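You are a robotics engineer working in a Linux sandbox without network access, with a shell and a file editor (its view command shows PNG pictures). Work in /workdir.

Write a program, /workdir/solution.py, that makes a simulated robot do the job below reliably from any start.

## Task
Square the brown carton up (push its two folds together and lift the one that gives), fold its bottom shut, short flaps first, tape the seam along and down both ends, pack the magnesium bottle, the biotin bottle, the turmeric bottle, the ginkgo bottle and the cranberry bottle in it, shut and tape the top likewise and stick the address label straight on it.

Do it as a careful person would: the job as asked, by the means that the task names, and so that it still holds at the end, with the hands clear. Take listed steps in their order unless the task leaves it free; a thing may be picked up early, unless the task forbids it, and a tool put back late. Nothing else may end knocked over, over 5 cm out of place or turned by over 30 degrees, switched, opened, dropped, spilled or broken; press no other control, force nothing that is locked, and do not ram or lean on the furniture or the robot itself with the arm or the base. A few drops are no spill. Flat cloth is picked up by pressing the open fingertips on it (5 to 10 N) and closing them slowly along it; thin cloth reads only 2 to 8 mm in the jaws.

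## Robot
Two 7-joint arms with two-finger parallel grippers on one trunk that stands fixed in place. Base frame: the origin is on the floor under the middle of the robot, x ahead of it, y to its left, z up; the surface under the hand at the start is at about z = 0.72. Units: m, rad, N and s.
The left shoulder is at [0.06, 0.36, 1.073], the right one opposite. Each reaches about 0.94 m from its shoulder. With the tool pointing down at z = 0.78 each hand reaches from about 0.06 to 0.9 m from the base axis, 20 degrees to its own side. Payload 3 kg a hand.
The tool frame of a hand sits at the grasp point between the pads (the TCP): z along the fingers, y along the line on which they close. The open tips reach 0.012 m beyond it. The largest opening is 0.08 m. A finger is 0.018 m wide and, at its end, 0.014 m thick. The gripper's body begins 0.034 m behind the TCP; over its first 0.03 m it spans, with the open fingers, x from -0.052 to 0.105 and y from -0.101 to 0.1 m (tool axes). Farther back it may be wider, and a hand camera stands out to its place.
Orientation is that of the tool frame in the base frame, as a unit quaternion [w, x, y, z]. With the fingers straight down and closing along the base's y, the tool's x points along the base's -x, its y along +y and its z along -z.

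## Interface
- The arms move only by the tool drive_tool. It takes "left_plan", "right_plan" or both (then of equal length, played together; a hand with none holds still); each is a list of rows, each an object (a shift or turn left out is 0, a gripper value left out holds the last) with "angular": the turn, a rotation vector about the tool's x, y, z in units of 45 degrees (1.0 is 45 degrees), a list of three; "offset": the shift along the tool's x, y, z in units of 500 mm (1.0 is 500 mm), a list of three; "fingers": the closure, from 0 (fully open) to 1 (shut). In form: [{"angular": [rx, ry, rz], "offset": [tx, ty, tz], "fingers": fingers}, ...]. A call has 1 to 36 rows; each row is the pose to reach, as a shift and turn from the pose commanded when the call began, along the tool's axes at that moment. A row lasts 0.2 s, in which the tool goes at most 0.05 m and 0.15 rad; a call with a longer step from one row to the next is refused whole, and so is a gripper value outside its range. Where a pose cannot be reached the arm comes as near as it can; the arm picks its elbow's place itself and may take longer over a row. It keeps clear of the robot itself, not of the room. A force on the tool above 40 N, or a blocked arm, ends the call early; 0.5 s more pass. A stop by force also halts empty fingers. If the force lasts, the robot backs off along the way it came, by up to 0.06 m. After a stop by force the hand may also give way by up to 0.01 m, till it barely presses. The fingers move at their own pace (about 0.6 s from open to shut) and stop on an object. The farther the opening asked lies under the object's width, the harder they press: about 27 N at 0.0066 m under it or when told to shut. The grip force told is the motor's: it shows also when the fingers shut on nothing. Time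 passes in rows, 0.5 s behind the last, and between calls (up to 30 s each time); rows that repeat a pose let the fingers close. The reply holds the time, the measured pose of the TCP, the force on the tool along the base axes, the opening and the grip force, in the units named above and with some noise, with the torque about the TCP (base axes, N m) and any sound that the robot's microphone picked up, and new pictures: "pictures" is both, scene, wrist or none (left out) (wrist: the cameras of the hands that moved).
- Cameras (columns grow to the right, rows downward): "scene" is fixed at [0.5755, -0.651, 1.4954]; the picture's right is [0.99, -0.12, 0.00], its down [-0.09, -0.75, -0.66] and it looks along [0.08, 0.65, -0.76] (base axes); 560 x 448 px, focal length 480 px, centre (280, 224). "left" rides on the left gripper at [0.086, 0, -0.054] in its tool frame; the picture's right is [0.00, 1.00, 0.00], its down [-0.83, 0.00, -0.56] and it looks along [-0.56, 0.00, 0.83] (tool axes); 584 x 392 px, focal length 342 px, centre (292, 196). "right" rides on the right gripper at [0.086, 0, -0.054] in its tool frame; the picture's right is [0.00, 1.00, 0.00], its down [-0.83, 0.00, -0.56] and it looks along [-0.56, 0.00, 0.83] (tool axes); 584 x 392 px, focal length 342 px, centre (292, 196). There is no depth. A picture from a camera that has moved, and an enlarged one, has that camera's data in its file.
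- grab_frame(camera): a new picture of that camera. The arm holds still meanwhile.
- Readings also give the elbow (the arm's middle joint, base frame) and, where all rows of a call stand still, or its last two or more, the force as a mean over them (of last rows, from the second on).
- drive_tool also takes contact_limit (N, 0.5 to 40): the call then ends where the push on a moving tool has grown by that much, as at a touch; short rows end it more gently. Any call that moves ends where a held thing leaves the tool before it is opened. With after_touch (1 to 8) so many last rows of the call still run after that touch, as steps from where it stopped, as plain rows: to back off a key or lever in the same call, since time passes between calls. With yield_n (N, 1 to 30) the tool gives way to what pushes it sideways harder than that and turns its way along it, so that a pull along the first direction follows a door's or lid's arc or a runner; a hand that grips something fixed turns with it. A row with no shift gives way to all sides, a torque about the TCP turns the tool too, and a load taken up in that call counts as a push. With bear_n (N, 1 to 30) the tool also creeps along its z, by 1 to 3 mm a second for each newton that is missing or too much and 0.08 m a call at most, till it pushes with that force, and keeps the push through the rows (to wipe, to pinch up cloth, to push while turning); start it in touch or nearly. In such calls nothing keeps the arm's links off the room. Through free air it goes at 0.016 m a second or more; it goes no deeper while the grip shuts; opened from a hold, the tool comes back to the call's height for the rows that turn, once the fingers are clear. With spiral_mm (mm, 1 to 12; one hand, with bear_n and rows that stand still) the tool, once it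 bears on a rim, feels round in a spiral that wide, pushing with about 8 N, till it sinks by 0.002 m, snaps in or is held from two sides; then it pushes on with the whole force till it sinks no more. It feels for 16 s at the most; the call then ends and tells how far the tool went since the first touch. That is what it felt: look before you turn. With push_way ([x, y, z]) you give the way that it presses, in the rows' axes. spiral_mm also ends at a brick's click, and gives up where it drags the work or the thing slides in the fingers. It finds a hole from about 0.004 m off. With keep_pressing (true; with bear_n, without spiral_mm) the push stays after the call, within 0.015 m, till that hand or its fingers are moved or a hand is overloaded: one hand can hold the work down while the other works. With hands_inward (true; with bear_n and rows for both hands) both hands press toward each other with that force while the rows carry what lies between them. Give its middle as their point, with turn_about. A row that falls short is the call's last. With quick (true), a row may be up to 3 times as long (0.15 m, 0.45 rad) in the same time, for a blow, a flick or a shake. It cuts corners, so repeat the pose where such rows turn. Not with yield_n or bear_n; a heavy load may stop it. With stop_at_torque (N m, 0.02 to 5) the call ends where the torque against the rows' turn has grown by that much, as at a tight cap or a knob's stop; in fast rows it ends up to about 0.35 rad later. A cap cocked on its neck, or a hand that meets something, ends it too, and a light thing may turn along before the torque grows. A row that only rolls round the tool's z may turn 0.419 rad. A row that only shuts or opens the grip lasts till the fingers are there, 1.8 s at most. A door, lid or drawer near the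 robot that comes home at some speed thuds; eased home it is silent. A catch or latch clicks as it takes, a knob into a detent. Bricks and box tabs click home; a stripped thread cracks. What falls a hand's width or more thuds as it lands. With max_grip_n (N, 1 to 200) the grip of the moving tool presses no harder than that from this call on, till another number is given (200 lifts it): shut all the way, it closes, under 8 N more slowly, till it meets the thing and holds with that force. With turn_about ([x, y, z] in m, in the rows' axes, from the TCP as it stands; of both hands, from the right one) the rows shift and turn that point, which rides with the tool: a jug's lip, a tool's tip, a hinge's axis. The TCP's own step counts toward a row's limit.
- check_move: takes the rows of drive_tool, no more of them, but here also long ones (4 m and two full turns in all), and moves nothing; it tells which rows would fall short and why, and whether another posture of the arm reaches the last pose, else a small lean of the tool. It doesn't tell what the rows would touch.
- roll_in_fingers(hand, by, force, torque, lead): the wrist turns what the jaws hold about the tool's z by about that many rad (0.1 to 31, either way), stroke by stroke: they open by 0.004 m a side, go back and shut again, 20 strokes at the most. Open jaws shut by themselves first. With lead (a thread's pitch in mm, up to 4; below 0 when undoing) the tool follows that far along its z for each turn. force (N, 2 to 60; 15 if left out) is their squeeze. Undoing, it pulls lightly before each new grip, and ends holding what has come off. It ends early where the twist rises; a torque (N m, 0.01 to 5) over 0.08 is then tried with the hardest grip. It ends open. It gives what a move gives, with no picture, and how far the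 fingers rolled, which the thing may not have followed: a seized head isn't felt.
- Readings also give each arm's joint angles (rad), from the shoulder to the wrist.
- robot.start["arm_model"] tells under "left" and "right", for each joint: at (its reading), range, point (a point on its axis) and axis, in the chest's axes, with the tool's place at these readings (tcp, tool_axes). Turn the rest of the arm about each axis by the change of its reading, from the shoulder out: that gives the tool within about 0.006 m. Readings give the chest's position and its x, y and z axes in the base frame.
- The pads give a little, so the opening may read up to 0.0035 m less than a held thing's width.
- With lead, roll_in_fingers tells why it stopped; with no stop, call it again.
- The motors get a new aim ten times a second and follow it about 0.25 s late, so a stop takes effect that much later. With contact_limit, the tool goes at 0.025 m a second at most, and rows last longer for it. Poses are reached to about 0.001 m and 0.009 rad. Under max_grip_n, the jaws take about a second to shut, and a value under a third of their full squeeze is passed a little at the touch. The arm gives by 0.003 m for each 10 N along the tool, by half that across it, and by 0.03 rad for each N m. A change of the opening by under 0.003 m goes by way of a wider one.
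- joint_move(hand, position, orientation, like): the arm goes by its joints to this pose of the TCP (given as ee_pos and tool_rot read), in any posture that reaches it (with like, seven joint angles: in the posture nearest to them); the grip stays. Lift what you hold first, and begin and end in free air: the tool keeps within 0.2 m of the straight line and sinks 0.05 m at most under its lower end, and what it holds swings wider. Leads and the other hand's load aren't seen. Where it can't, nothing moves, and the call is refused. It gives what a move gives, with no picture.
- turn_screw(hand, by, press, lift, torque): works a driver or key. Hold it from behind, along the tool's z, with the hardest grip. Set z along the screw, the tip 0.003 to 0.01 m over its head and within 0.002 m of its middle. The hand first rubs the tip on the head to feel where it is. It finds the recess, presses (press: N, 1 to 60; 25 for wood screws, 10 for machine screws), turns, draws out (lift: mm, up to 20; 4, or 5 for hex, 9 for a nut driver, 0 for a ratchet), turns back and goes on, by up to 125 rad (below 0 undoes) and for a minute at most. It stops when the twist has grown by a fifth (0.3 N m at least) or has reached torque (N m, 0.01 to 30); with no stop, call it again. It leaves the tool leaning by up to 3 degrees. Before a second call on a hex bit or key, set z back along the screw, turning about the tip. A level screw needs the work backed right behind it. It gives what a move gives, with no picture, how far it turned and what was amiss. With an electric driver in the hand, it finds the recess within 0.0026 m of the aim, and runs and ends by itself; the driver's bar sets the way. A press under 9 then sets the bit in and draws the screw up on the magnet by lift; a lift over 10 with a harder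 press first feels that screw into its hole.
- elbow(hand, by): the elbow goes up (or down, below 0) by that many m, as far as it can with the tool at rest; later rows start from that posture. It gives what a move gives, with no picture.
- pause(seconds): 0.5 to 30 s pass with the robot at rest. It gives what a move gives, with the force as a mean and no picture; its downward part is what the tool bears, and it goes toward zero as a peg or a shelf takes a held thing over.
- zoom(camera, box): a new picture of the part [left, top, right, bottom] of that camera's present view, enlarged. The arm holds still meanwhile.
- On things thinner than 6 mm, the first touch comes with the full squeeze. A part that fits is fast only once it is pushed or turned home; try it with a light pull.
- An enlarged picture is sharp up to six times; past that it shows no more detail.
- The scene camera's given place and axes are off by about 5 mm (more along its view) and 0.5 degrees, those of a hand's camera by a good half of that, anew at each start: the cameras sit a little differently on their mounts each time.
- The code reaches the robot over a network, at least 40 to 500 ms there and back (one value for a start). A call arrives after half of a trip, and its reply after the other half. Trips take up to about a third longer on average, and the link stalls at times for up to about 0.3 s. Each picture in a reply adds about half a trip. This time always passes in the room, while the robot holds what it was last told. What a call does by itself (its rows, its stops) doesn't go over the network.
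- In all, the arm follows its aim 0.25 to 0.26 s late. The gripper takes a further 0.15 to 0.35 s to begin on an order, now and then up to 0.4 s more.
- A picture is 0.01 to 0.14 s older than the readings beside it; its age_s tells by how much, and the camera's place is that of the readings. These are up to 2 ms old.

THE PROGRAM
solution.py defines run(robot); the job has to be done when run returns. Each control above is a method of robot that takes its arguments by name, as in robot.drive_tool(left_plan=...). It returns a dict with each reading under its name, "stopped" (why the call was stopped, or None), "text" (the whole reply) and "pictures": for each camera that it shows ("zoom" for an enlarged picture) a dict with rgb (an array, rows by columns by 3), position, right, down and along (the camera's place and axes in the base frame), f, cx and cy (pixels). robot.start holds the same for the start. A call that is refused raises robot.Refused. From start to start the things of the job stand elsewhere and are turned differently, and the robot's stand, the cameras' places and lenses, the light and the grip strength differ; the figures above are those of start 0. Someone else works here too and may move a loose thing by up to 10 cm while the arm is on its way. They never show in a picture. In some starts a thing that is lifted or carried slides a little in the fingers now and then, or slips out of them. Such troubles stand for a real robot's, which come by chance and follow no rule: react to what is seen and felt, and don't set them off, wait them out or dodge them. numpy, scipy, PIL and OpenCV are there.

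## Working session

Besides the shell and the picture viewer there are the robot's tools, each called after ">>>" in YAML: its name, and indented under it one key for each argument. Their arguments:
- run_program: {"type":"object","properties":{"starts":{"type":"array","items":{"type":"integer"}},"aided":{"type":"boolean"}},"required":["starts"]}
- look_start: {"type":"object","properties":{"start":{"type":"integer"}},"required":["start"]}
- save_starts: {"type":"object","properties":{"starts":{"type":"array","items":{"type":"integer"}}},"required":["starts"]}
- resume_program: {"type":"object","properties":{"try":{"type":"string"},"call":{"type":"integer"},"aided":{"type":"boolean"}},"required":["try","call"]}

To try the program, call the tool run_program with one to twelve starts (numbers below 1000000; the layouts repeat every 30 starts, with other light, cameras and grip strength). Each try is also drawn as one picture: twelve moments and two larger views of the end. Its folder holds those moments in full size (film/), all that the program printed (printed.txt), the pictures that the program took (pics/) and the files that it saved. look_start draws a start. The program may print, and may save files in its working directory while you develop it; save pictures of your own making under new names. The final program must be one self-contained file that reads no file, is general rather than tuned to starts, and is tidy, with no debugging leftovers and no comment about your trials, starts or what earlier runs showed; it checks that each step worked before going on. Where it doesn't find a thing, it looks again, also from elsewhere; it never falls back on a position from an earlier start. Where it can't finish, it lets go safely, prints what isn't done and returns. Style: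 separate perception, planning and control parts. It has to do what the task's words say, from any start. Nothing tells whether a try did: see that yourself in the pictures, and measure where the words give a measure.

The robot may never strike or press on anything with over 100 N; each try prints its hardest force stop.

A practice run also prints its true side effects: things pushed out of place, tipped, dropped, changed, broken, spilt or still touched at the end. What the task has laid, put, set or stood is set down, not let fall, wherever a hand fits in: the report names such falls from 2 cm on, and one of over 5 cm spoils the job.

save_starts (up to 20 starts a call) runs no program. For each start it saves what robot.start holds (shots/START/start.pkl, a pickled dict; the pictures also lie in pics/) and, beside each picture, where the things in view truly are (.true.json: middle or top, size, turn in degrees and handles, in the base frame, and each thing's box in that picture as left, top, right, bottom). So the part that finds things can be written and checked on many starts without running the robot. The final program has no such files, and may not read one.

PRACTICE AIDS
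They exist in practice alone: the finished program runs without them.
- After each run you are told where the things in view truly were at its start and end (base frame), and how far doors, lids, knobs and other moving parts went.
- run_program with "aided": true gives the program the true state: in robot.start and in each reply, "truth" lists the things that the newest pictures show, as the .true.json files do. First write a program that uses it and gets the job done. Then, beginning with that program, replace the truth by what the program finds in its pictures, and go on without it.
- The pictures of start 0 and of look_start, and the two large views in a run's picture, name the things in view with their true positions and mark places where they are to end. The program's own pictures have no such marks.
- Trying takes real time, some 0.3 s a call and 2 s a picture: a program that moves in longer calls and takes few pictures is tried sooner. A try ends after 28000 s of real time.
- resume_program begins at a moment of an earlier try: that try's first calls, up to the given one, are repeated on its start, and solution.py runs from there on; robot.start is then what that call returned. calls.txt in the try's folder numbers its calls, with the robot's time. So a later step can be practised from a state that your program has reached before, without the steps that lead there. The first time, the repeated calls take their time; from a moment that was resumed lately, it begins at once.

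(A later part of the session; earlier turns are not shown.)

```bash
cd /workdir; sed -n 470,900p dev/src/40_job.py
```

```text
    def seal(self):
        """Press the two leaning long flaps down and tape them."""
        rim = rim_frame(self.carton)
        self.come("right", Pose(vec(0.55, -0.42, HIGH - 0.04), DOWN), "down")
        self.come("left", rim @ seam_hold(-0.045, 0, 0.065), "down")
        self.arms.move(left=rim @ seam_hold(-0.045, 0, 0), step=0.006)
        self.arms.press("left", 20, 8)
        self.tape()

    def tape(self):
        """With the left hand holding the flaps shut, run the gun up the far end, along the seam and down the near end."""
        arms = self.arms
        end = "bottom" if self.carton["stance"] == UPSIDE_DOWN else "top"
        self.expect(**dict.fromkeys(FLAPS, 90.0))
        self.stand_by("right")
        self.glance("right")
        lid = lid_frame(self.carton)
        up, onto, along = tape_path()
        self.take_gun()
        arms.heard()
        roller = self.hang_gun(lid, up[0])
        trim = roller.meet_wall(up[0])
        roller.follow(up, trim)
        trim = roller.follow(onto, trim)
        sounds = arms.heard()
        if "rip" not in sounds:
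            raise Trouble("the tape did not catch")
        here = arms.aim["left"]
        arms.lean_on("left", [here.moved(0.04 * Z), here.moved(vec(-0.01, 0.1, 0.07)),
                              Pose(here.p + vec(-0.01, 0.14, 0.07), pointing(-120, 60)), lid @ side_hold(0.04), lid @ side_hold(0)], 20)
        roller.follow(along, trim)
        roller.tear_off(along[-1])
        self.put_gun(self.gun_home if end == "top" else self.gun)
        arms.shift("left", vec(0, 0.05, 0.08))
        if "snap" in sounds:
            print(f"The tape tore on its way onto the {end}")
        else:
            self.inspect_tape(end)

    def hang_gun(self, lid, start):
        """Bring the gun, hanging, before the far wall; allow for how it has pivoted in the fingers on the way."""
        arms = self.arms
        arms.move(right=way_to_hang(lid, lid @ gun_pose(start.x + 0.032, start.z, 0)))
        pivot = find_gun_pivot(self.view("right"), arms.pose("right"))
        if pivot is None or abs(pivot - (self.gun_pivot or 0.0)) > 25:
            raise Trouble("the tape gun has turned in the fingers")
        roller = Roller(arms, lid, 0.0 if self.gun_pivot is None else pivot - self.gun_pivot)
        arms.move(right=[roller.pose(start.x + out, start.z, 0) for out in (0.028, 0.014)])
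        return roller

    def inspect_tape(self, end):
        self.part_hands()
        poses = seam_viewpoints(self.carton)
        for hand in HANDS:
            self.come(hand, poses[hand], "looking back")
        views = [self.view(hand) for hand in HANDS]
        self.expect(**dict.fromkeys(FLAPS, 90.0))
        if not self.recognise(views, [self.carton]):
            raise Trouble("the carton cannot be made out")
        bare = bare_parts_of_seam(views, self.carton)
        if bare:
            print(f"The {end} has no tape " + " and ".join(bare))
        else:
            self.sealed.add(end)

    # ------------------------------------------------------------------------------------- packing

    def spread_flaps(self):
        """Bend the long top flaps outward till they stay level, out of the hand's way."""
        arms, rim = self.arms, rim_frame(self.carton)
        first = {hand: -self.carton[hand] - 14 for hand in HANDS}
        ways = {hand: [rim @ long_flap_spread(hand, angle) for angle in (*np.linspace(first[hand], 168, 14), 148, 128, 108, 88, 70)]
                for hand in HANDS}
        for hand in HANDS:
            self.come(hand, ways[hand][0].moved(vec(0, 0.1 * SIDE[hand], 0.1)), "across")
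        arms.move(**{hand: [way[0].moved(0.05 * Z), way[0]] for hand, way in ways.items()})
        self.expect(left=-92.0, right=-92.0)
        arms.move(**ways, step=0.007)

    def sight_bottle(self, bottle, R):
        """Bring the open hand over a standing bottle. Gives its grip, or None if the bottle is not as it was believed."""
        believed = self.bottles[bottle.name]
        view = self.view_from("left", cap_grip(bottle, believed, R).moved(0.1 * Z).opened(0.08))
        place = self.find_bottle([view], bottle, believed)
        if place and place["stance"] == UPRIGHT and not astray(place, believed, 0.012, 1):
            self.bottles[bottle.name] = place
            return cap_grip(bottle, place, R)
        self.bottles[bottle.name] = self.seek_bottle(bottle, believed)
        return None

    def close_on(self, grip, width):
        """Come gently onto a part of a bottle that is so wide; tells whether it was caught."""
        arms, before = self.arms, grip.moved(-0.035 * grip.R[:, 2]).opened(width + 0.02)
        self.come("left", before.at_height(max(before.p[2], CARRY_HEIGHT - 0.045)), "down")
        arms.move(left=before, step=0.03)
        if not arms.move(left=grip, step=0.005, contact_limit=6) and abs(arms.grip("left", 0.0) - width + 0.001) < 0.0032:
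            return True
        arms.grip("left", before.gap + 0.004)
        arms.move(left=[before.opened(None), before.moved(0.08 * Z)])
        return False

    def take_bottle(self, bottle, grip, width):
        if not self.close_on(grip, width):
            raise Trouble(f"the fingers did not catch the {bottle.name} bottle")
        self.in_hand["left"], self.taken_at = bottle, grip

    def set_bottle_down(self, pose):
        arms = self.arms
        arms.move(left=pose.moved(-0.008 * Z), step=0.004, contact_limit=3)
        if arms.gap("left") < 0.012:
            raise Trouble("the bottle has slipped from the fingers")
        arms.grip("left", arms.gap("left") + 0.007)
        self.in_hand["left"] = None

    def put_bottle(self, pose, height=CARRY_HEIGHT):
        """Carry the held bottle at this height to where the hand has this pose, and set it down."""
        arms = self.arms
        arms.move(left=[arms.aim["left"].at_height(height), pose.at_height(height), pose.moved(0.012 * Z)], step=0.035)
        self.set_bottle_down(pose)
        arms.move(left=arms.aim["left"].at_height(CARRY_HEIGHT))

    def others(self, bottle):
        return {other: self.bottles[other.name] for other in BOTTLES if other != bottle and other.name in self.bottles}

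    def obstacles(self, bottle, carton):
        """What the hand has to keep clear of at this bottle, with the carton in this state."""
        solids = [solid for other, state in self.others(bottle).items() for solid in other.shape(state)]
        return cloud(solids + carton_shape(carton) + (feeder_shape(self.label) if self.label else []))

    def way_to_shift(self, bottle, place, carton):
        """A grip on a lying bottle, with its new state and grip, if there is room; at need the hand presses the flap down."""
        grips, obstacles = lying_grips(bottle, place, False), self.obstacles(bottle, carton)
        grip = roomiest(grips, obstacles) or roomiest(grips, self.obstacles(bottle, {**carton, "left": -150.0}))
        goal_and_end = grip and shifting_grips(bottle, place, grip, obstacles)
        return goal_and_end and (grip, *goal_and_end)

    def height_over_others(self, bottle):
        """How high the hand has to carry a lying bottle."""
        floor = self.bottles[bottle.name]["floor"]
        return 0.03 + max([floor + 0.008] + [other.shape(state)[0][:, 2].max() for other, state in self.others(bottle).items()])

    def move_bottle_aside(self, bottle):
        place = self.bottles[bottle.name]
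        if place["stance"] == LYING:
            self.raise_bottle(bottle)
            return
        spot = bottle_spot(self.others(bottle).values(), self.bare_table, self.table_edge, place)
        grip = self.sight_bottle(bottle, reaching(place))
        if grip:
            self.take_bottle(bottle, grip, bottle.cap_width)
            self.put_bottle(cap_grip(bottle, spot, grip.R))
            self.bottles[bottle.name] = spot

    def raise_bottle(self, bottle):
        """Stand a fallen bottle up, or lay it where there is room for that. Which end is a pale cap may have to be felt."""
        arms = self.arms
        seen = self.bottles[bottle.name] = self.seek_bottle(bottle, self.bottles[bottle.name])
        if seen["stance"] != LYING:
            return
        for place in (seen, end_for_end(bottle, seen)) if bottle.cap_colour == "pale" else (seen,):
            grips = raising_grips(bottle, place, self.obstacles(bottle, self.carton))
            if grips is None:
                self.shift_fallen_bottle(bottle, place)
                return
            grip, end = grips
            if self.close_on(grip, bottle.cap_width):
                self.in_hand["left"], self.taken_at = bottle, grip
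                arms.move(left=raising_way(grip, end, self.height_over_others(bottle)), step=0.02)
                self.set_bottle_down(end)
                arms.grip("left", bottle.cap_width + 0.022)
                arms.move(left=[arms.aim["left"].moved(vec(0, 0.01, 0.04)), arms.aim["left"].moved(vec(0, 0.05, 0.2))])
                self.bottles[bottle.name] = standing_at(*end.p[:2])
                return

    def shift_fallen_bottle(self, bottle, place):
        way = self.way_to_shift(bottle, place, self.carton)
        if way is None:
            raise Trouble(f"there is no room to take the {bottle.name} bottle")
        grip, goal, end = way
        self.take_bottle(bottle, grip, bottle.width)
        height = self.height_over_others(bottle)
        self.arms.move(left=[pose.at_height(height) for pose in (grip, grip._replace(p=end.p), Pose(end.p, half_turn("left", grip.R, end.R)))],
                       step=0.035)
        self.put_bottle(end, height)
        self.bottles[bottle.name] = goal

    def next_bottle(self):
        """The bottle whose turn it is; a fallen one waits while there is no room to stand it up."""
        carton = {**self.carton, **packing_spot(self.table_edge, True)}

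        def blocked(bottle):
            place = self.bottles[bottle.name]
            return place["stance"] == LYING and not (raising_grips(bottle, place, self.obstacles(bottle, carton))
                                                     or self.way_to_shift(bottle, place, carton))

        return min((bottle for bottle in BOTTLES if bottle.name in self.bottles), key=blocked, default=None)

    def needs_room(self, bottle):
        """Whether the carton has to stand aside for the hand to get at this bottle."""
        place, spot = self.bottles[bottle.name], packing_spot(self.table_edge)
        near = by_the_flap(place, spot if astray(self.carton, spot, *SEATED) else self.carton)
        return place["floor"] == TABLE and (place["stance"] == LYING or near)

    def drag(self, goal=None):
        """Draw the open carton over the table to its spot, with the fingertips of both hands on its long rims."""
        arms, rim, goal = self.arms, rim_frame(self.carton), {**self.carton, **(goal or self.spot())}
        holds = {hand: rim @ rim_hold(hand) for hand in HANDS}
        for hand, hold in holds.items():
            self.come(hand, hold.moved(vec(0, 0.1 * SIDE[hand], 0.1)), "from the side")
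        arms.move(**{hand: [hold.moved(0.06 * Z), hold.moved(0.015 * Z)] for hand, hold in holds.items()})
        for hand, hold in holds.items():
            if not arms.move(**{hand: hold.moved(-0.004 * Z)}, step=0.005, contact_limit=3):
                raise Trouble("the fingers did not meet the carton's rim")
        bearing = {"bear_n": 6, "push_way": (-Z @ holds["left"].R).tolist()}
        arms.move(**{hand: [arms.aim[hand]] * 4 for hand in HANDS}, **bearing)
        self.expect(**goal)
        arms.move(**{hand: rim_frame(goal) @ rim.inverse() @ arms.aim[hand] for hand in HANDS}, step=0.006, swing=0.025, **bearing)
        arms.move(**{hand: [arms.aim[hand].moved(vec(0, out * SIDE[hand], up)) for out, up in ((0, 0.03), (0.08, 0.14))] for hand in HANDS})

    def pack(self):
        """Pack the bottles in turn, for as long as the carton stands where it should; an awkward one is set right first."""
        self.stand_by("right")
        for _ in range(2 * len(BOTTLES)):
            bottle = self.next_bottle()
            if bottle is None or astray(self.carton, self.spot(), *SEATED):
                return
            place = self.bottles[bottle.name]
            if place["stance"] == LYING or out_of_reach(place) or self.needs_room(bottle):
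                self.move_bottle_aside(bottle)
            else:
                self.pack_bottle(bottle)

    def pack_bottle(self, bottle):
        arms = self.arms
        yaw, held = packing_hand(self.places_inside[0][0])
        grip = self.sight_bottle(bottle, turn(Z, packing_turn(self.bottles[bottle.name], yaw)) @ held)
        if grip is None:
            return
        self.take_bottle(bottle, grip, bottle.cap_width)
        self.glance("right")
        for _ in range(len(self.places_inside)):
            pose, here = packing_pose(bottle, self.carton, *self.places_inside[0]), arms.aim["left"].at_height(CARRY_HEIGHT)
            if np.linalg.norm(rotation_between(here.R, pose.R)) > 1:
                turning = [Pose(vec(0.72, 0.13, CARRY_HEIGHT), R) for R in (half_turn("left", here.R, pose.R), pose.R)]
                arms.move(left=[here, *turning], swing=0.15)
            if self.is_free(pose):
                break
            self.places_inside.append(self.places_inside.pop(0))
        else:
            raise Trouble(f"there is no room in the carton for the {bottle.name} bottle")
        self.set_bottle_down(pose)
        self.count_packed(bottle, self.places_inside[0])
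        arms.move(left=[arms.aim["left"].at_height(CARRY_HEIGHT), arms.aim["left"]._replace(p=vec(0.66, 0.1, CARRY_HEIGHT))])

    def is_free(self, pose):
        """Lower the held bottle nearly to its place in the carton; by feel, if another has fallen in."""
        arms, jumbled = self.arms, None in self.packed.values()
        way = [arms.aim["left"].at_height(CARRY_HEIGHT), pose.at_height(CARRY_HEIGHT)]
        arms.move(left=way + [pose.moved((0.1 if jumbled else 0.012) * Z)], step=0.035)
        return not (jumbled and arms.move(left=pose.moved(0.008 * Z), step=0.005, contact_limit=4))

    def count_packed(self, bottle, place):
        """Note the bottle's place in the carton, which is not known of one that fell in."""
        self.packed[bottle.name] = place
        del self.bottles[bottle.name], self.places_inside[0]

    def find_slipped_bottle(self):
        """A bottle that fell into the carton is packed; one that fell beside it may have knocked others over."""
        bottle, near = next(iter(self.lost.items()))
        if self.carton["stance"] == UPRIGHT and self.more_inside():
            self.count_packed(bottle, None)
        else:
            self.stand_by("right")
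            self.bottles[bottle.name] = self.seek_bottle(bottle, near)
            views = self.views_of("left", {"x": 0.72, "y": 0.17})
            for other, believed in self.others(bottle).items():
                self.bottles[other.name] = self.find_bottle(views, other, believed) or believed
        del self.lost[bottle]

    def more_inside(self):
        """Whether the carton holds more than it is known to."""
        self.stand_by("left")
        views = [self.view_from("right", pose) for pose in inside_viewpoints(self.carton)]
        floor = place_of(self.carton)
        known = [solid for bottle in BOTTLES if self.packed.get(bottle.name)
                 for solid in bottle.shape(standing_at(*floor.point((*self.packed[bottle.name], 0))[:2], CARTON_FLOOR))]
        before, self.fallen_area = self.fallen_area, area_inside(views, self.carton, known)
        return self.fallen_area > before + 0.0003

    # ------------------------------------------------------------------------------------- the top

    def shut_top(self):
        """Fold the short flaps down and the long ones over them; one hand always presses, so the carton stays put."""
        arms, carton, rim = self.arms, self.carton, rim_frame(self.carton)

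        def bring_over(hand, x, gap):
            way = [rim @ long_flap_lift(hand, angle, x, gap) for angle in np.linspace(carton[hand] - 12, 86, 20)]
            outside = way[0].moved(0.038 * SIDE[hand] * rim.R[:, 1])
            arms.move(**{hand: [arms.aim[hand].moved(vec(0, 0.03 * SIDE[hand], 0.04)), outside.moved(0.07 * Z), outside, way[0]]})
            arms.move(**{hand: way}, step=0.01)

        def fold_short(hand, end, gap, radius):
            way = [rim @ short_flap_push(hand, end, angle, gap, radius) for angle in np.linspace(-15, 92, 13)]
            arms.move(**{hand: [arms.aim[hand].at_height(way[0].p[2] + 0.05), way[0].moved(0.05 * Z), way[0]]})
            arms.move(**{hand: way}, step=0.008)
            arms.press(hand, 14)

        for hand in HANDS:
            self.come(hand, rim @ Pose(vec(0, 0.17 * SIDE[hand], 0.12), from_side(hand, 40), 0.0), "from the side")
        self.expect(far=88.0, near=88.0, right=45.0, left=13.0)
        if min(carton["far"], carton["near"]) <= 55:
            hold = rim @ tip_at(vec(-0.02, 0.066, 0), from_side("left", 40), 0.04, -1)
            arms.lean_on("left", [hold.moved(0.05 * Z), hold], 14)
            fold_short("right", 1, 0.0, 0.05)
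            fold_short("left", -1, 0.08, 0.066)
        bring_over("right", 0.085, 0.0)
        arms.press("right", 14)
        if carton["left"] < 0:
            bring_over("left", -0.03, 0.06)
            arms.move(left=[rim @ long_flap_lift("left", angle, -0.03, 0.06) for angle in (75, 55, 35, 15, -5)], step=0.015)
        way = [rim @ seam_sweep(angle) for angle in np.linspace(-10, 86, 11)]
        arms.move(left=[arms.aim["left"].moved(vec(-0.02, 0.03, 0.07)), Pose(way[0].p + vec(-0.02, 0.04, 0.09), pointing(-120, 60)),
                        way[0].moved(0.06 * Z), way[0]])
        arms.move(left=way, step=0.01)
        arms.press("left", 20)
        arms.move(right=[arms.aim["right"].moved(vec(0, -0.04, 0.05)), arms.aim["right"]._replace(p=vec(0.64, -0.38, HIGH - 0.04))])
        self.expected = []
        self.tape()

    def label_on_lid(self):
        """Look at the carton from the right, and find the label on its lid."""
        self.stand_by("right")
        views = [self.view("right")]
        if not self.recognise(views, [self.carton]):
            raise Trouble("the carton cannot be made out")
        return find_label(views, lid_frame(self.carton).p[2], self.carton["yaw"] + np.arange(-88, 90, 4), self.carton)

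    def stick_label(self):
        label = self.label_on_lid()
        if label is None:
            self.take_label()
            self.lay_label()
            self.stand_by("left")
            label = self.label_on_lid()
            if label is None:
                raise Trouble("the label is not on the lid")
        self.press_label(label)
        label = self.label_on_lid()
        if label is None:
            raise Trouble("the label has not stayed on the lid")
        if abs(wrap(label["yaw"] - self.carton["yaw"], 90)) > 8:
            raise GiveUp("the label sticks askew")
        self.labelled = True

    def take_label(self):
        """Pinch the label's free end and draw it off the feeder; once drawn, it clings to a finger till it is pinned."""
        arms = self.arms
        label = self.search(lambda views: find_label(views, LABEL_ON_FEEDER, FEEDER_YAWS, self.label), "left", self.label)
        if label is None:
            if self.label_drawn:
                return
            raise GiveUp("the label is nowhere to be seen")
        self.label, self.label_drawn = label, True
        pinch, feeder = label_pinch(self.label), place_of(self.label)
        self.come("left", pinch.moved(-0.07 * pinch.R[:, 2]), "forward")
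        arms.move(left=pinch, step=0.02)
        arms.grip("left", 0.0)
        arms.move(left=[pinch.opened(None).moved(feeder.R @ vec(-back, 0, up))
                        for back, up in ((0.02, 0.005), (0.06, 0.015), (0.11, 0.03), (0.14, 0.08))], step=0.01)
        arms.move(left=arms.aim["left"].at_height(0.99), step=0.03)

    def lay_label(self):
        """Lay the label on the lid, and pin it with the right fingertips while the left ones come away from its glue."""
        arms = self.arms
        self.glance("right")
        lid = lid_frame(self.carton)
        way, pin = within(lid, [label_lay(*angles) for angles in LABEL_LAY]), lid @ LABEL_PIN
        self.come("left", way[0].at_height(0.99).opened(0.0), "forward")
        arms.move(left=way[0].moved(0.03 * Z))
        self.come("right", pin.moved(vec(0.04, -0.22, 0.15)), "down")
        arms.move(left=way, step=0.01)
        arms.lean_on("right", [pin.moved(vec(0.04, 0, 0.06)), pin], 10)
        arms.grip("left", 0.012)
        arms.shift("left", lid.R @ vec(-0.05, 0, 0.005), step=0.005)
        arms.shift("right", vec(0.03, -0.1, 0.15))
        arms.shift("left", lid.R @ vec(-0.03, 0, 0.15))

    def press_label(self, label):
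        """Dab the label down all over with the right fingertips."""
        arms = self.arms
        dabs = [place_of(label, label["z"]) @ tip_at(vec(x, y, 0), DOWN, 0.0) for x in (0, 0.038, -0.038) for y in (-0.018, 0.018)]
        self.stand_by("left")
        self.come("right", dabs[0].moved(0.02 * Z), "down")
        for dab in dabs:
            arms.move(right=[arms.aim["right"].at_height(dab.p[2] + 0.012), dab.moved(0.012 * Z)], step=0.02)
            if not arms.move(right=dab.moved(-0.006 * Z), step=0.003, contact_limit=3):
                raise Trouble("the fingers did not meet the lid")
            arms.move(right=[arms.aim["right"]] * 5, bear_n=8)
        arms.shift("right", 0.1 * Z)

    def undone(self):
        """The parts of the job that are not known to be done."""
        parts = [("squaring the carton", self.carton is not None and self.carton["stance"] != LYING),
                 ("shutting and taping the bottom", "bottom" in self.sealed),
                 *((f"packing the {bottle.name} bottle", bottle.name in self.packed) for bottle in BOTTLES),
                 ("shutting and taping the top", "top" in self.sealed), ("sticking the label on", self.labelled)]
        return [name for name, done in parts if not done]


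def run(robot):
    job = Job(robot)
    try:
        job.run()
    except (GiveUp, Trouble) as reason:
        print("Giving up:", reason)
        job.back_off()
    undone = job.undone()
    print("Not done: " + "; ".join(undone) if undone else "The carton is packed, taped and labelled.")
```

```bash
cd /workdir; cat dev/src/30_control.py; sed -n 1,140p dev/src/10_things.py
```

```text
# ========================================================================================= control


class Trouble(Exception):
    """A move did not go as planned; the step may be tried again."""


class GiveUp(Exception):
    """The job cannot be finished."""


class Arms:
    """Drives the two arms along poses given in the base frame."""

    def __init__(self, robot):
        self.robot = robot
        self.reply = robot.start
        self.aim = {hand: self.pose(hand) for hand in HANDS}
        self.sounds = []

    def pose(self, hand):
        w, x, y, z = self.reply[hand + "_tool_rot"]
        return Pose(np.array(self.reply[hand + "_ee_pos"], float), Rotation.from_quat([x, y, z, w]).as_matrix())

    def gap(self, hand):
        return self.reply[hand + "_finger_gap"]

    def force(self, hand):
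        return np.array(self.reply.get(hand + "_mean force", self.reply[hand + "_wrist_force"]), float)

    def move(self, step=0.04, swing=0.12, **arguments):
        """Lead one hand or both through their waypoints, in rows of at most step m and swing rad.

        Tells whether a touch that was asked for (contact_limit) ended the move.
        """
        ways = {hand: arguments.pop(hand) for hand in HANDS if hand in arguments}
        ways = {hand: [way] if isinstance(way, Pose) else list(way) for hand, way in ways.items()}
        rows = {hand: [] for hand in ways}
        here = dict(self.aim)
        for goals in zip(*ways.values()):
            legs = {hand: (here[hand], goal, rotation_between(here[hand].R, goal.R)) for hand, goal in zip(ways, goals)}
            count = max(max(np.linalg.norm(goal.p - start.p) / step, np.linalg.norm(spin) / swing)
                        for start, goal, spin in legs.values())
            count = max(1, int(np.ceil(count - 1e-6)))
            for hand, (start, goal, spin) in legs.items():
                rows[hand] += [Pose(start.p + k * (goal.p - start.p),
                                    start.R @ Rotation.from_rotvec(k * spin).as_matrix(), goal.gap)
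                               for k in np.arange(1, count + 1) / count]
                here[hand] = goal
        total = len(next(iter(rows.values())))
        return any(self._drive({hand: row[i:i + 36] for hand, row in rows.items()}, arguments)
                   for i in range(0, total, 36))

    def _drive(self, rows, options):
        plans = {hand + "_plan": [self._row(hand, pose) for pose in poses] for hand, poses in rows.items()}
        self.reply = self.robot.drive_tool(**plans, **options)
        self.sounds += [line for line in self.reply["text"].splitlines() if line.startswith("heard")]
        stopped = self.reply["stopped"]
        short = [hand for hand in rows if hand + " hand out of reach" in self.reply["text"]]
        for hand, poses in rows.items():
            led_astray = stopped or hand in short or "bear_n" in options
            self.aim[hand] = self.pose(hand) if led_astray else poses[-1].opened(None)
        if stopped:
            if "contact_limit" in options and "as much as was asked" in stopped:
                return True
            raise Trouble(stopped)
        for hand in short:
            if np.linalg.norm(self.aim[hand].p - rows[hand][-1].p) > 0.015:
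                raise Trouble(f"the {hand} hand does not reach its goal")
        return False

    def _row(self, hand, pose):
        start = self.aim[hand]
        row = {"offset": (start.local(pose.p) / 0.5).tolist(),
               "angular": (rotation_between(start.R, pose.R) / (np.pi / 4)).tolist()}
        if pose.gap is not None:
            row["fingers"] = float(np.clip(1 - pose.gap / 0.08, 0, 1))
        return row

    def shift(self, hand, shift, **options):
        return self.move(**{hand: self.aim[hand].moved(shift)}, **options)

    def grip(self, hand, gap):
        self.move(**{hand: self.aim[hand].opened(gap)}, max_grip_n=200)
        return self.gap(hand)

    def press(self, hand, force, rows=5):
        """Bear straight down with this force and keep doing so while the other hand works."""
        here = self.aim[hand]
        self.move(**{hand: [here] * rows}, bear_n=force, push_way=(-Z @ here.R).tolist(), keep_pressing=True)

    def heard(self):
        """The sounds since this was last asked."""
        sounds, self.sounds = self.sounds, []
        return " ".join(sounds)

    def lean_on(self, hand, way, force):
        """Set a hand down gently at the end of its way, and keep bearing down there."""
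        self.move(**{hand: way[:-1] + [way[-1].moved(0.018 * Z)]})
        self.move(**{hand: way[-1].moved(-0.002 * Z)}, step=0.005, contact_limit=6)
        self.press(hand, force, 8)

    def weigh(self, hand, seconds=0.6):
        self.reply = self.robot.pause(seconds=seconds)
        return self.force(hand)

    def settle(self, **goals):
        """Go to these poses and take out what the arms miss them by; gives what had to be added to each."""
        self.move(**goals, step=0.005)
        for _ in range(2):
            self.move(**{hand: self.aim[hand].moved(0.7 * (goal.p - self.pose(hand).p)) for hand, goal in goals.items()})
        return {hand: self.aim[hand].p - goal.p for hand, goal in goals.items()}

    def rise(self, height, *hands):
        """Lift those of the hands that are lower than this."""
        low = {hand: within_stretch(hand, self.aim[hand].at_height(height)) for hand in hands if self.aim[hand].p[2] < height - 0.005}
        if low:
            self.move(**low)

    def repose(self, hand, pose, posture):
        """Go to a pose in free air by the joints, ending near the named posture."""
        x, y, z, w = Rotation.from_matrix(pose.R).as_quat().tolist()
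        try:
            self.reply = self.robot.joint_move(hand=hand, position=pose.p.tolist(), orientation=[w, x, y, z],
                                               like=joints_for(hand, posture, pose.R))
        except self.robot.Refused as refusal:
            raise Trouble(str(refusal)) from refusal
        self.aim[hand] = self.pose(hand)

    def picture(self, hand):
        return self.robot.grab_frame(camera=hand)["pictures"][hand]


class Roller:
    """Leads the roller of the tape gun, which the right hand holds, over the carton by feel."""

    def __init__(self, arms, lid, pivot):
        self.arms, self.lid = arms, lid
        self.shift = Pose(np.zeros(3), turn(Y, pivot))
        self.weight = None

    def pose(self, x, z, slant, yaw=0.0):
        return self.lid @ gun_pose(x, z, slant, yaw) @ self.shift.inverse()

    def place(self, hand_pose):
        return self.lid.local((hand_pose @ self.shift).point(ROLLER_IN_TOOL))

    def meet_wall(self, point):
        """Touch the far wall at this point; gives the trim, by which the hand has to be led off its plan."""
        arms = self.arms
        self.weight = arms.weigh("right", 1.0)
        miss = self.place(arms.pose("right")) - self.place(arms.aim["right"])
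        if not arms.move(right=self.pose(point.x - 0.018, point.z, 0), step=0.003, contact_limit=2):
            raise Trouble("the tape gun did not meet the carton")
        return vec(self.place(arms.pose("right"))[0] - point.x, 0, 0) - miss

    def follow(self, path, trim):
        """Roll along the path, mending the trim by the force with which the carton bears the roller."""
        first_trim = trim
        for point in path:
            on_a_face = point.force > 0 and point.bearing % 90 == 0
            for _ in range(7):
                sunk = trim - point.give * point.force * point.normal
                self.arms.move(right=self.pose(point.x, point.z, point.slant).moved(self.lid.R @ sunk), step=0.008, swing=0.06)
                excess = (self.arms.force("right") - self.weight) @ self.lid.R @ point.normal - point.force
                too_light = on_a_face and point.force + excess < 4.7
                may_sink = point.force > 0 and (first_trim - trim) @ point.normal < 0.022
                trim = trim + point.normal * np.clip((1.2 if too_light else 0.5) * point.give * excess, -0.002 * may_sink, 0.002)
                if not (too_light and may_sink):
                    break
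            if on_a_face and point.force + excess < 1.5:
                raise Trouble("the roller has lost the carton")
        return trim

    def tear_off(self, point):
        """Draw the gun off the near wall till the tape snaps on its blade, swinging the wrist away from the shoulder."""
        self.arms.move(right=self.pose(point.x - 0.038, point.z, 65, 4), step=0.01)
        self.arms.move(right=self.pose(point.x - 0.068, 0, 60, 16), step=0.01)
        self.arms.move(right=self.pose(point.x - 0.068, 0.1, 45, 22))


# =========================================================================== the things of the job
# A shape is a list of convex solids, each given by its corners; a state is a dict of named numbers.

TABLE = 0.72
LENGTH, WIDTH, WALL, FLAP, CARD = 0.21, 0.15, 0.111, 0.0757, 0.0034
SIDE_WALL, END_WALL = (WIDTH + CARD) / 2, (LENGTH + CARD) / 2
SHORT_DROP, SLOT = 0.004, 0.0035
FLAPS = ("right", "far", "left", "near")
LYING, UPSIDE_DOWN, ON_END, UPRIGHT = "lying", "upside down", "on end", "upright"


def new_carton(stance, x, y, yaw, corner=90.0, **flaps):
    """The state of the carton. Its flaps are those of the end being worked on: 0 is open, 90 shut."""
    return {"stance": stance, "x": x, "y": y, "yaw": yaw, "corner": corner, **dict.fromkeys(FLAPS, 0.0), **flaps}


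def place_of(thing, z=TABLE):
    return level(thing["x"], thing["y"], z, thing.get("yaw", 0.0))


def distance(thing, other):
    return np.hypot(thing["x"] - other["x"], thing["y"] - other["y"])


def carton_frame(carton):
    """The middle of the walls: x along the long ones, z toward the flaps being worked on."""
    corner = carton["corner"]
    if carton["stance"] == LYING:
        local = Pose(vec(0, -WIDTH / 2 * cos(corner), CARD + WIDTH / 2 * sin(corner)), axes(-X, -Y))
    elif carton["stance"] == ON_END:
        local = Pose((LENGTH / 2 + CARD) * Z, axes(-X, Z) @ turn(Z, 90 - corner))
    else:
        local = Pose((WALL / 2 + (FLAP if carton["stance"] == UPSIDE_DOWN else CARD / 2)) * Z, np.eye(3))
    return place_of(carton) @ local


def rim_frame(carton):
    """The middle of the hinges of the long flaps."""
    return carton_frame(carton) @ Pose(WALL / 2 * Z, np.eye(3))


def lid_frame(carton):
    """The middle of the outer face of the shut flaps."""
    return rim_frame(carton).moved(CARD / 2 * Z)


def carton_shape(carton):
    across = WIDTH * vec(cos(carton["corner"]), sin(carton["corner"]), 0)
    start = -(LENGTH * X + across) / 2
    other_end = 0.0 if carton["stance"] in (LYING, UPSIDE_DOWN) else 90.0
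    panels = []
    for name, edge in zip(FLAPS, (LENGTH * X, across, -LENGTH * X, -across)):
        along = unit(edge)
        out = vec(along[1], -along[0], 0)
        panels.append(box(start - WALL / 2 * Z, edge, CARD * out, WALL * Z))
        for up, angle in ((Z, carton[name]), (-Z, other_end)):
            hinge = start + SLOT * along + CARD / 2 * out + (WALL / 2 - SHORT_DROP * (name in ("far", "near"))) * up
            face = CARD * (out * cos(angle) + up * sin(angle))
            panels.append(box(hinge - face / 2, edge - 2 * SLOT * along, face, FLAP * (up * cos(angle) - out * sin(angle))))
        start = start + edge
    return list(carton_frame(carton).point(panels))


def standing_at(x, y, floor=TABLE):
    """The state of an upright bottle."""
    return {"stance": UPRIGHT, "x": x, "y": y, "yaw": 0.0, "floor": floor}


class Bottle(NamedTuple):
    name: str
    width: float
    height: float
    cap_width: float
    cap_colour: str
    band_colour: str

    def frame(self, state):
        """The middle of the bottle's foot, z toward the cap. The place of a lying one is its middle, x toward the cap."""
        if state["stance"] == LYING:
            return place_of(state, state["floor"] + self.width / 2) @ Pose(-self.height / 2 * X, turn(Y, 90))
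        return place_of(state, state["floor"])

    def shape(self, state):
        cap = drum(0, 0, self.cap_width / 2, self.height - 0.016, self.height)
        body = drum(0, 0, self.width / 2 - 0.0006, 0.002, self.height - 0.027)
        shoulder = drum(0, 0, 0.4 * self.width, 0.0, self.height - 0.021)
        return [self.frame(state).point(solid) for solid in (cap, np.vstack([body, shoulder]))]

    def coat(self):
        """Points of its surface with their normals, in its frame: on the band, beside the band and on the cap."""
        def side(width, heights):
            around = drum(0, 0, 1, 0, 0, 16)[:16]
            return np.vstack([np.hstack([around * width / 2 + z * Z, around]) for z in heights])

        top = np.hstack([drum(0, 0, 0.35 * self.cap_width, self.height, self.height, 6), np.tile(Z, (12, 1))])
        return (side(self.width, self.height * vec(0.24, 0.35, 0.47, 0.58)), side(self.width, self.height * vec(0.05, 0.14, 0.67, 0.72)),
                np.vstack([side(self.cap_width, self.height - vec(0.004, 0.011)), top]))


BOTTLES = (Bottle("magnesium", 0.048, 0.088, 0.040, "pale", "blue"),
           Bottle("biotin", 0.042, 0.076, 0.034, "pale", "pink"),
           Bottle("turmeric", 0.048, 0.086, 0.040, "black", "orange"),
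           Bottle("ginkgo", 0.045, 0.082, 0.0375, "green", "green"),
           Bottle("cranberry", 0.045, 0.084, 0.0375, "red", "red"))

# The tape gun lies on its side, x from the handle toward the roller.
GUN_HANDLE = block((-0.153, -0.024), (-0.027, -0.007), (0.014, 0.044))
GUN_ROLL, GUN_ROLL_RADIUS, GUN_HUB_RADIUS, GUN_HUB_TOP = vec(0.035, 0.010), 0.055, 0.037, 0.056
GUN_GRIP = Pose(vec(-0.03, -0.017, 0.032), DOWN)


def gun_shape(gun):
    """The red parts of the tape gun."""
    hub = drum(*GUN_ROLL, GUN_HUB_RADIUS, GUN_HUB_TOP - 0.002, GUN_HUB_TOP)
    return [place_of(gun).point(part) for part in (GUN_HANDLE, hub)]


# The label's x runs along it, away from the end that stands out over the feeder's peel bar.
LABEL_LENGTH, LABEL_WIDTH, LABEL_ON_FEEDER = 0.114, 0.076, TABLE + 0.075
FEEDER_YAWS = np.arange(-60, 61, 4)


def label_shape(label):
    sheet = block((-LABEL_LENGTH / 2, LABEL_LENGTH / 2), (-LABEL_WIDTH / 2, LABEL_WIDTH / 2), (0,))
    return [place_of(label, label["z"]).point(sheet)]


def feeder_shape(label):
    return [place_of(label).point(block((-0.04, 0.09), (-0.055, 0.055), (0, LABEL_ON_FEEDER - TABLE)))]


def hand_shape(pose):
    """The fingers and the body of a gripper."""
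    parts = [block((-0.032, 0.032), (-0.102, 0.102), (-0.11, -0.036))]
    for side in (1, -1):
        pad = side * (pose.gap / 2 + vec(-0.002, 0.018))
        root = side * (pose.gap / 2 + vec(0.0, 0.05))
        parts.append(np.vstack([block((-0.011, 0.011), pad, (0.014,)), block((-0.016, 0.016), root, (-0.036,))]))
    return [pose.point(part) for part in parts]
```

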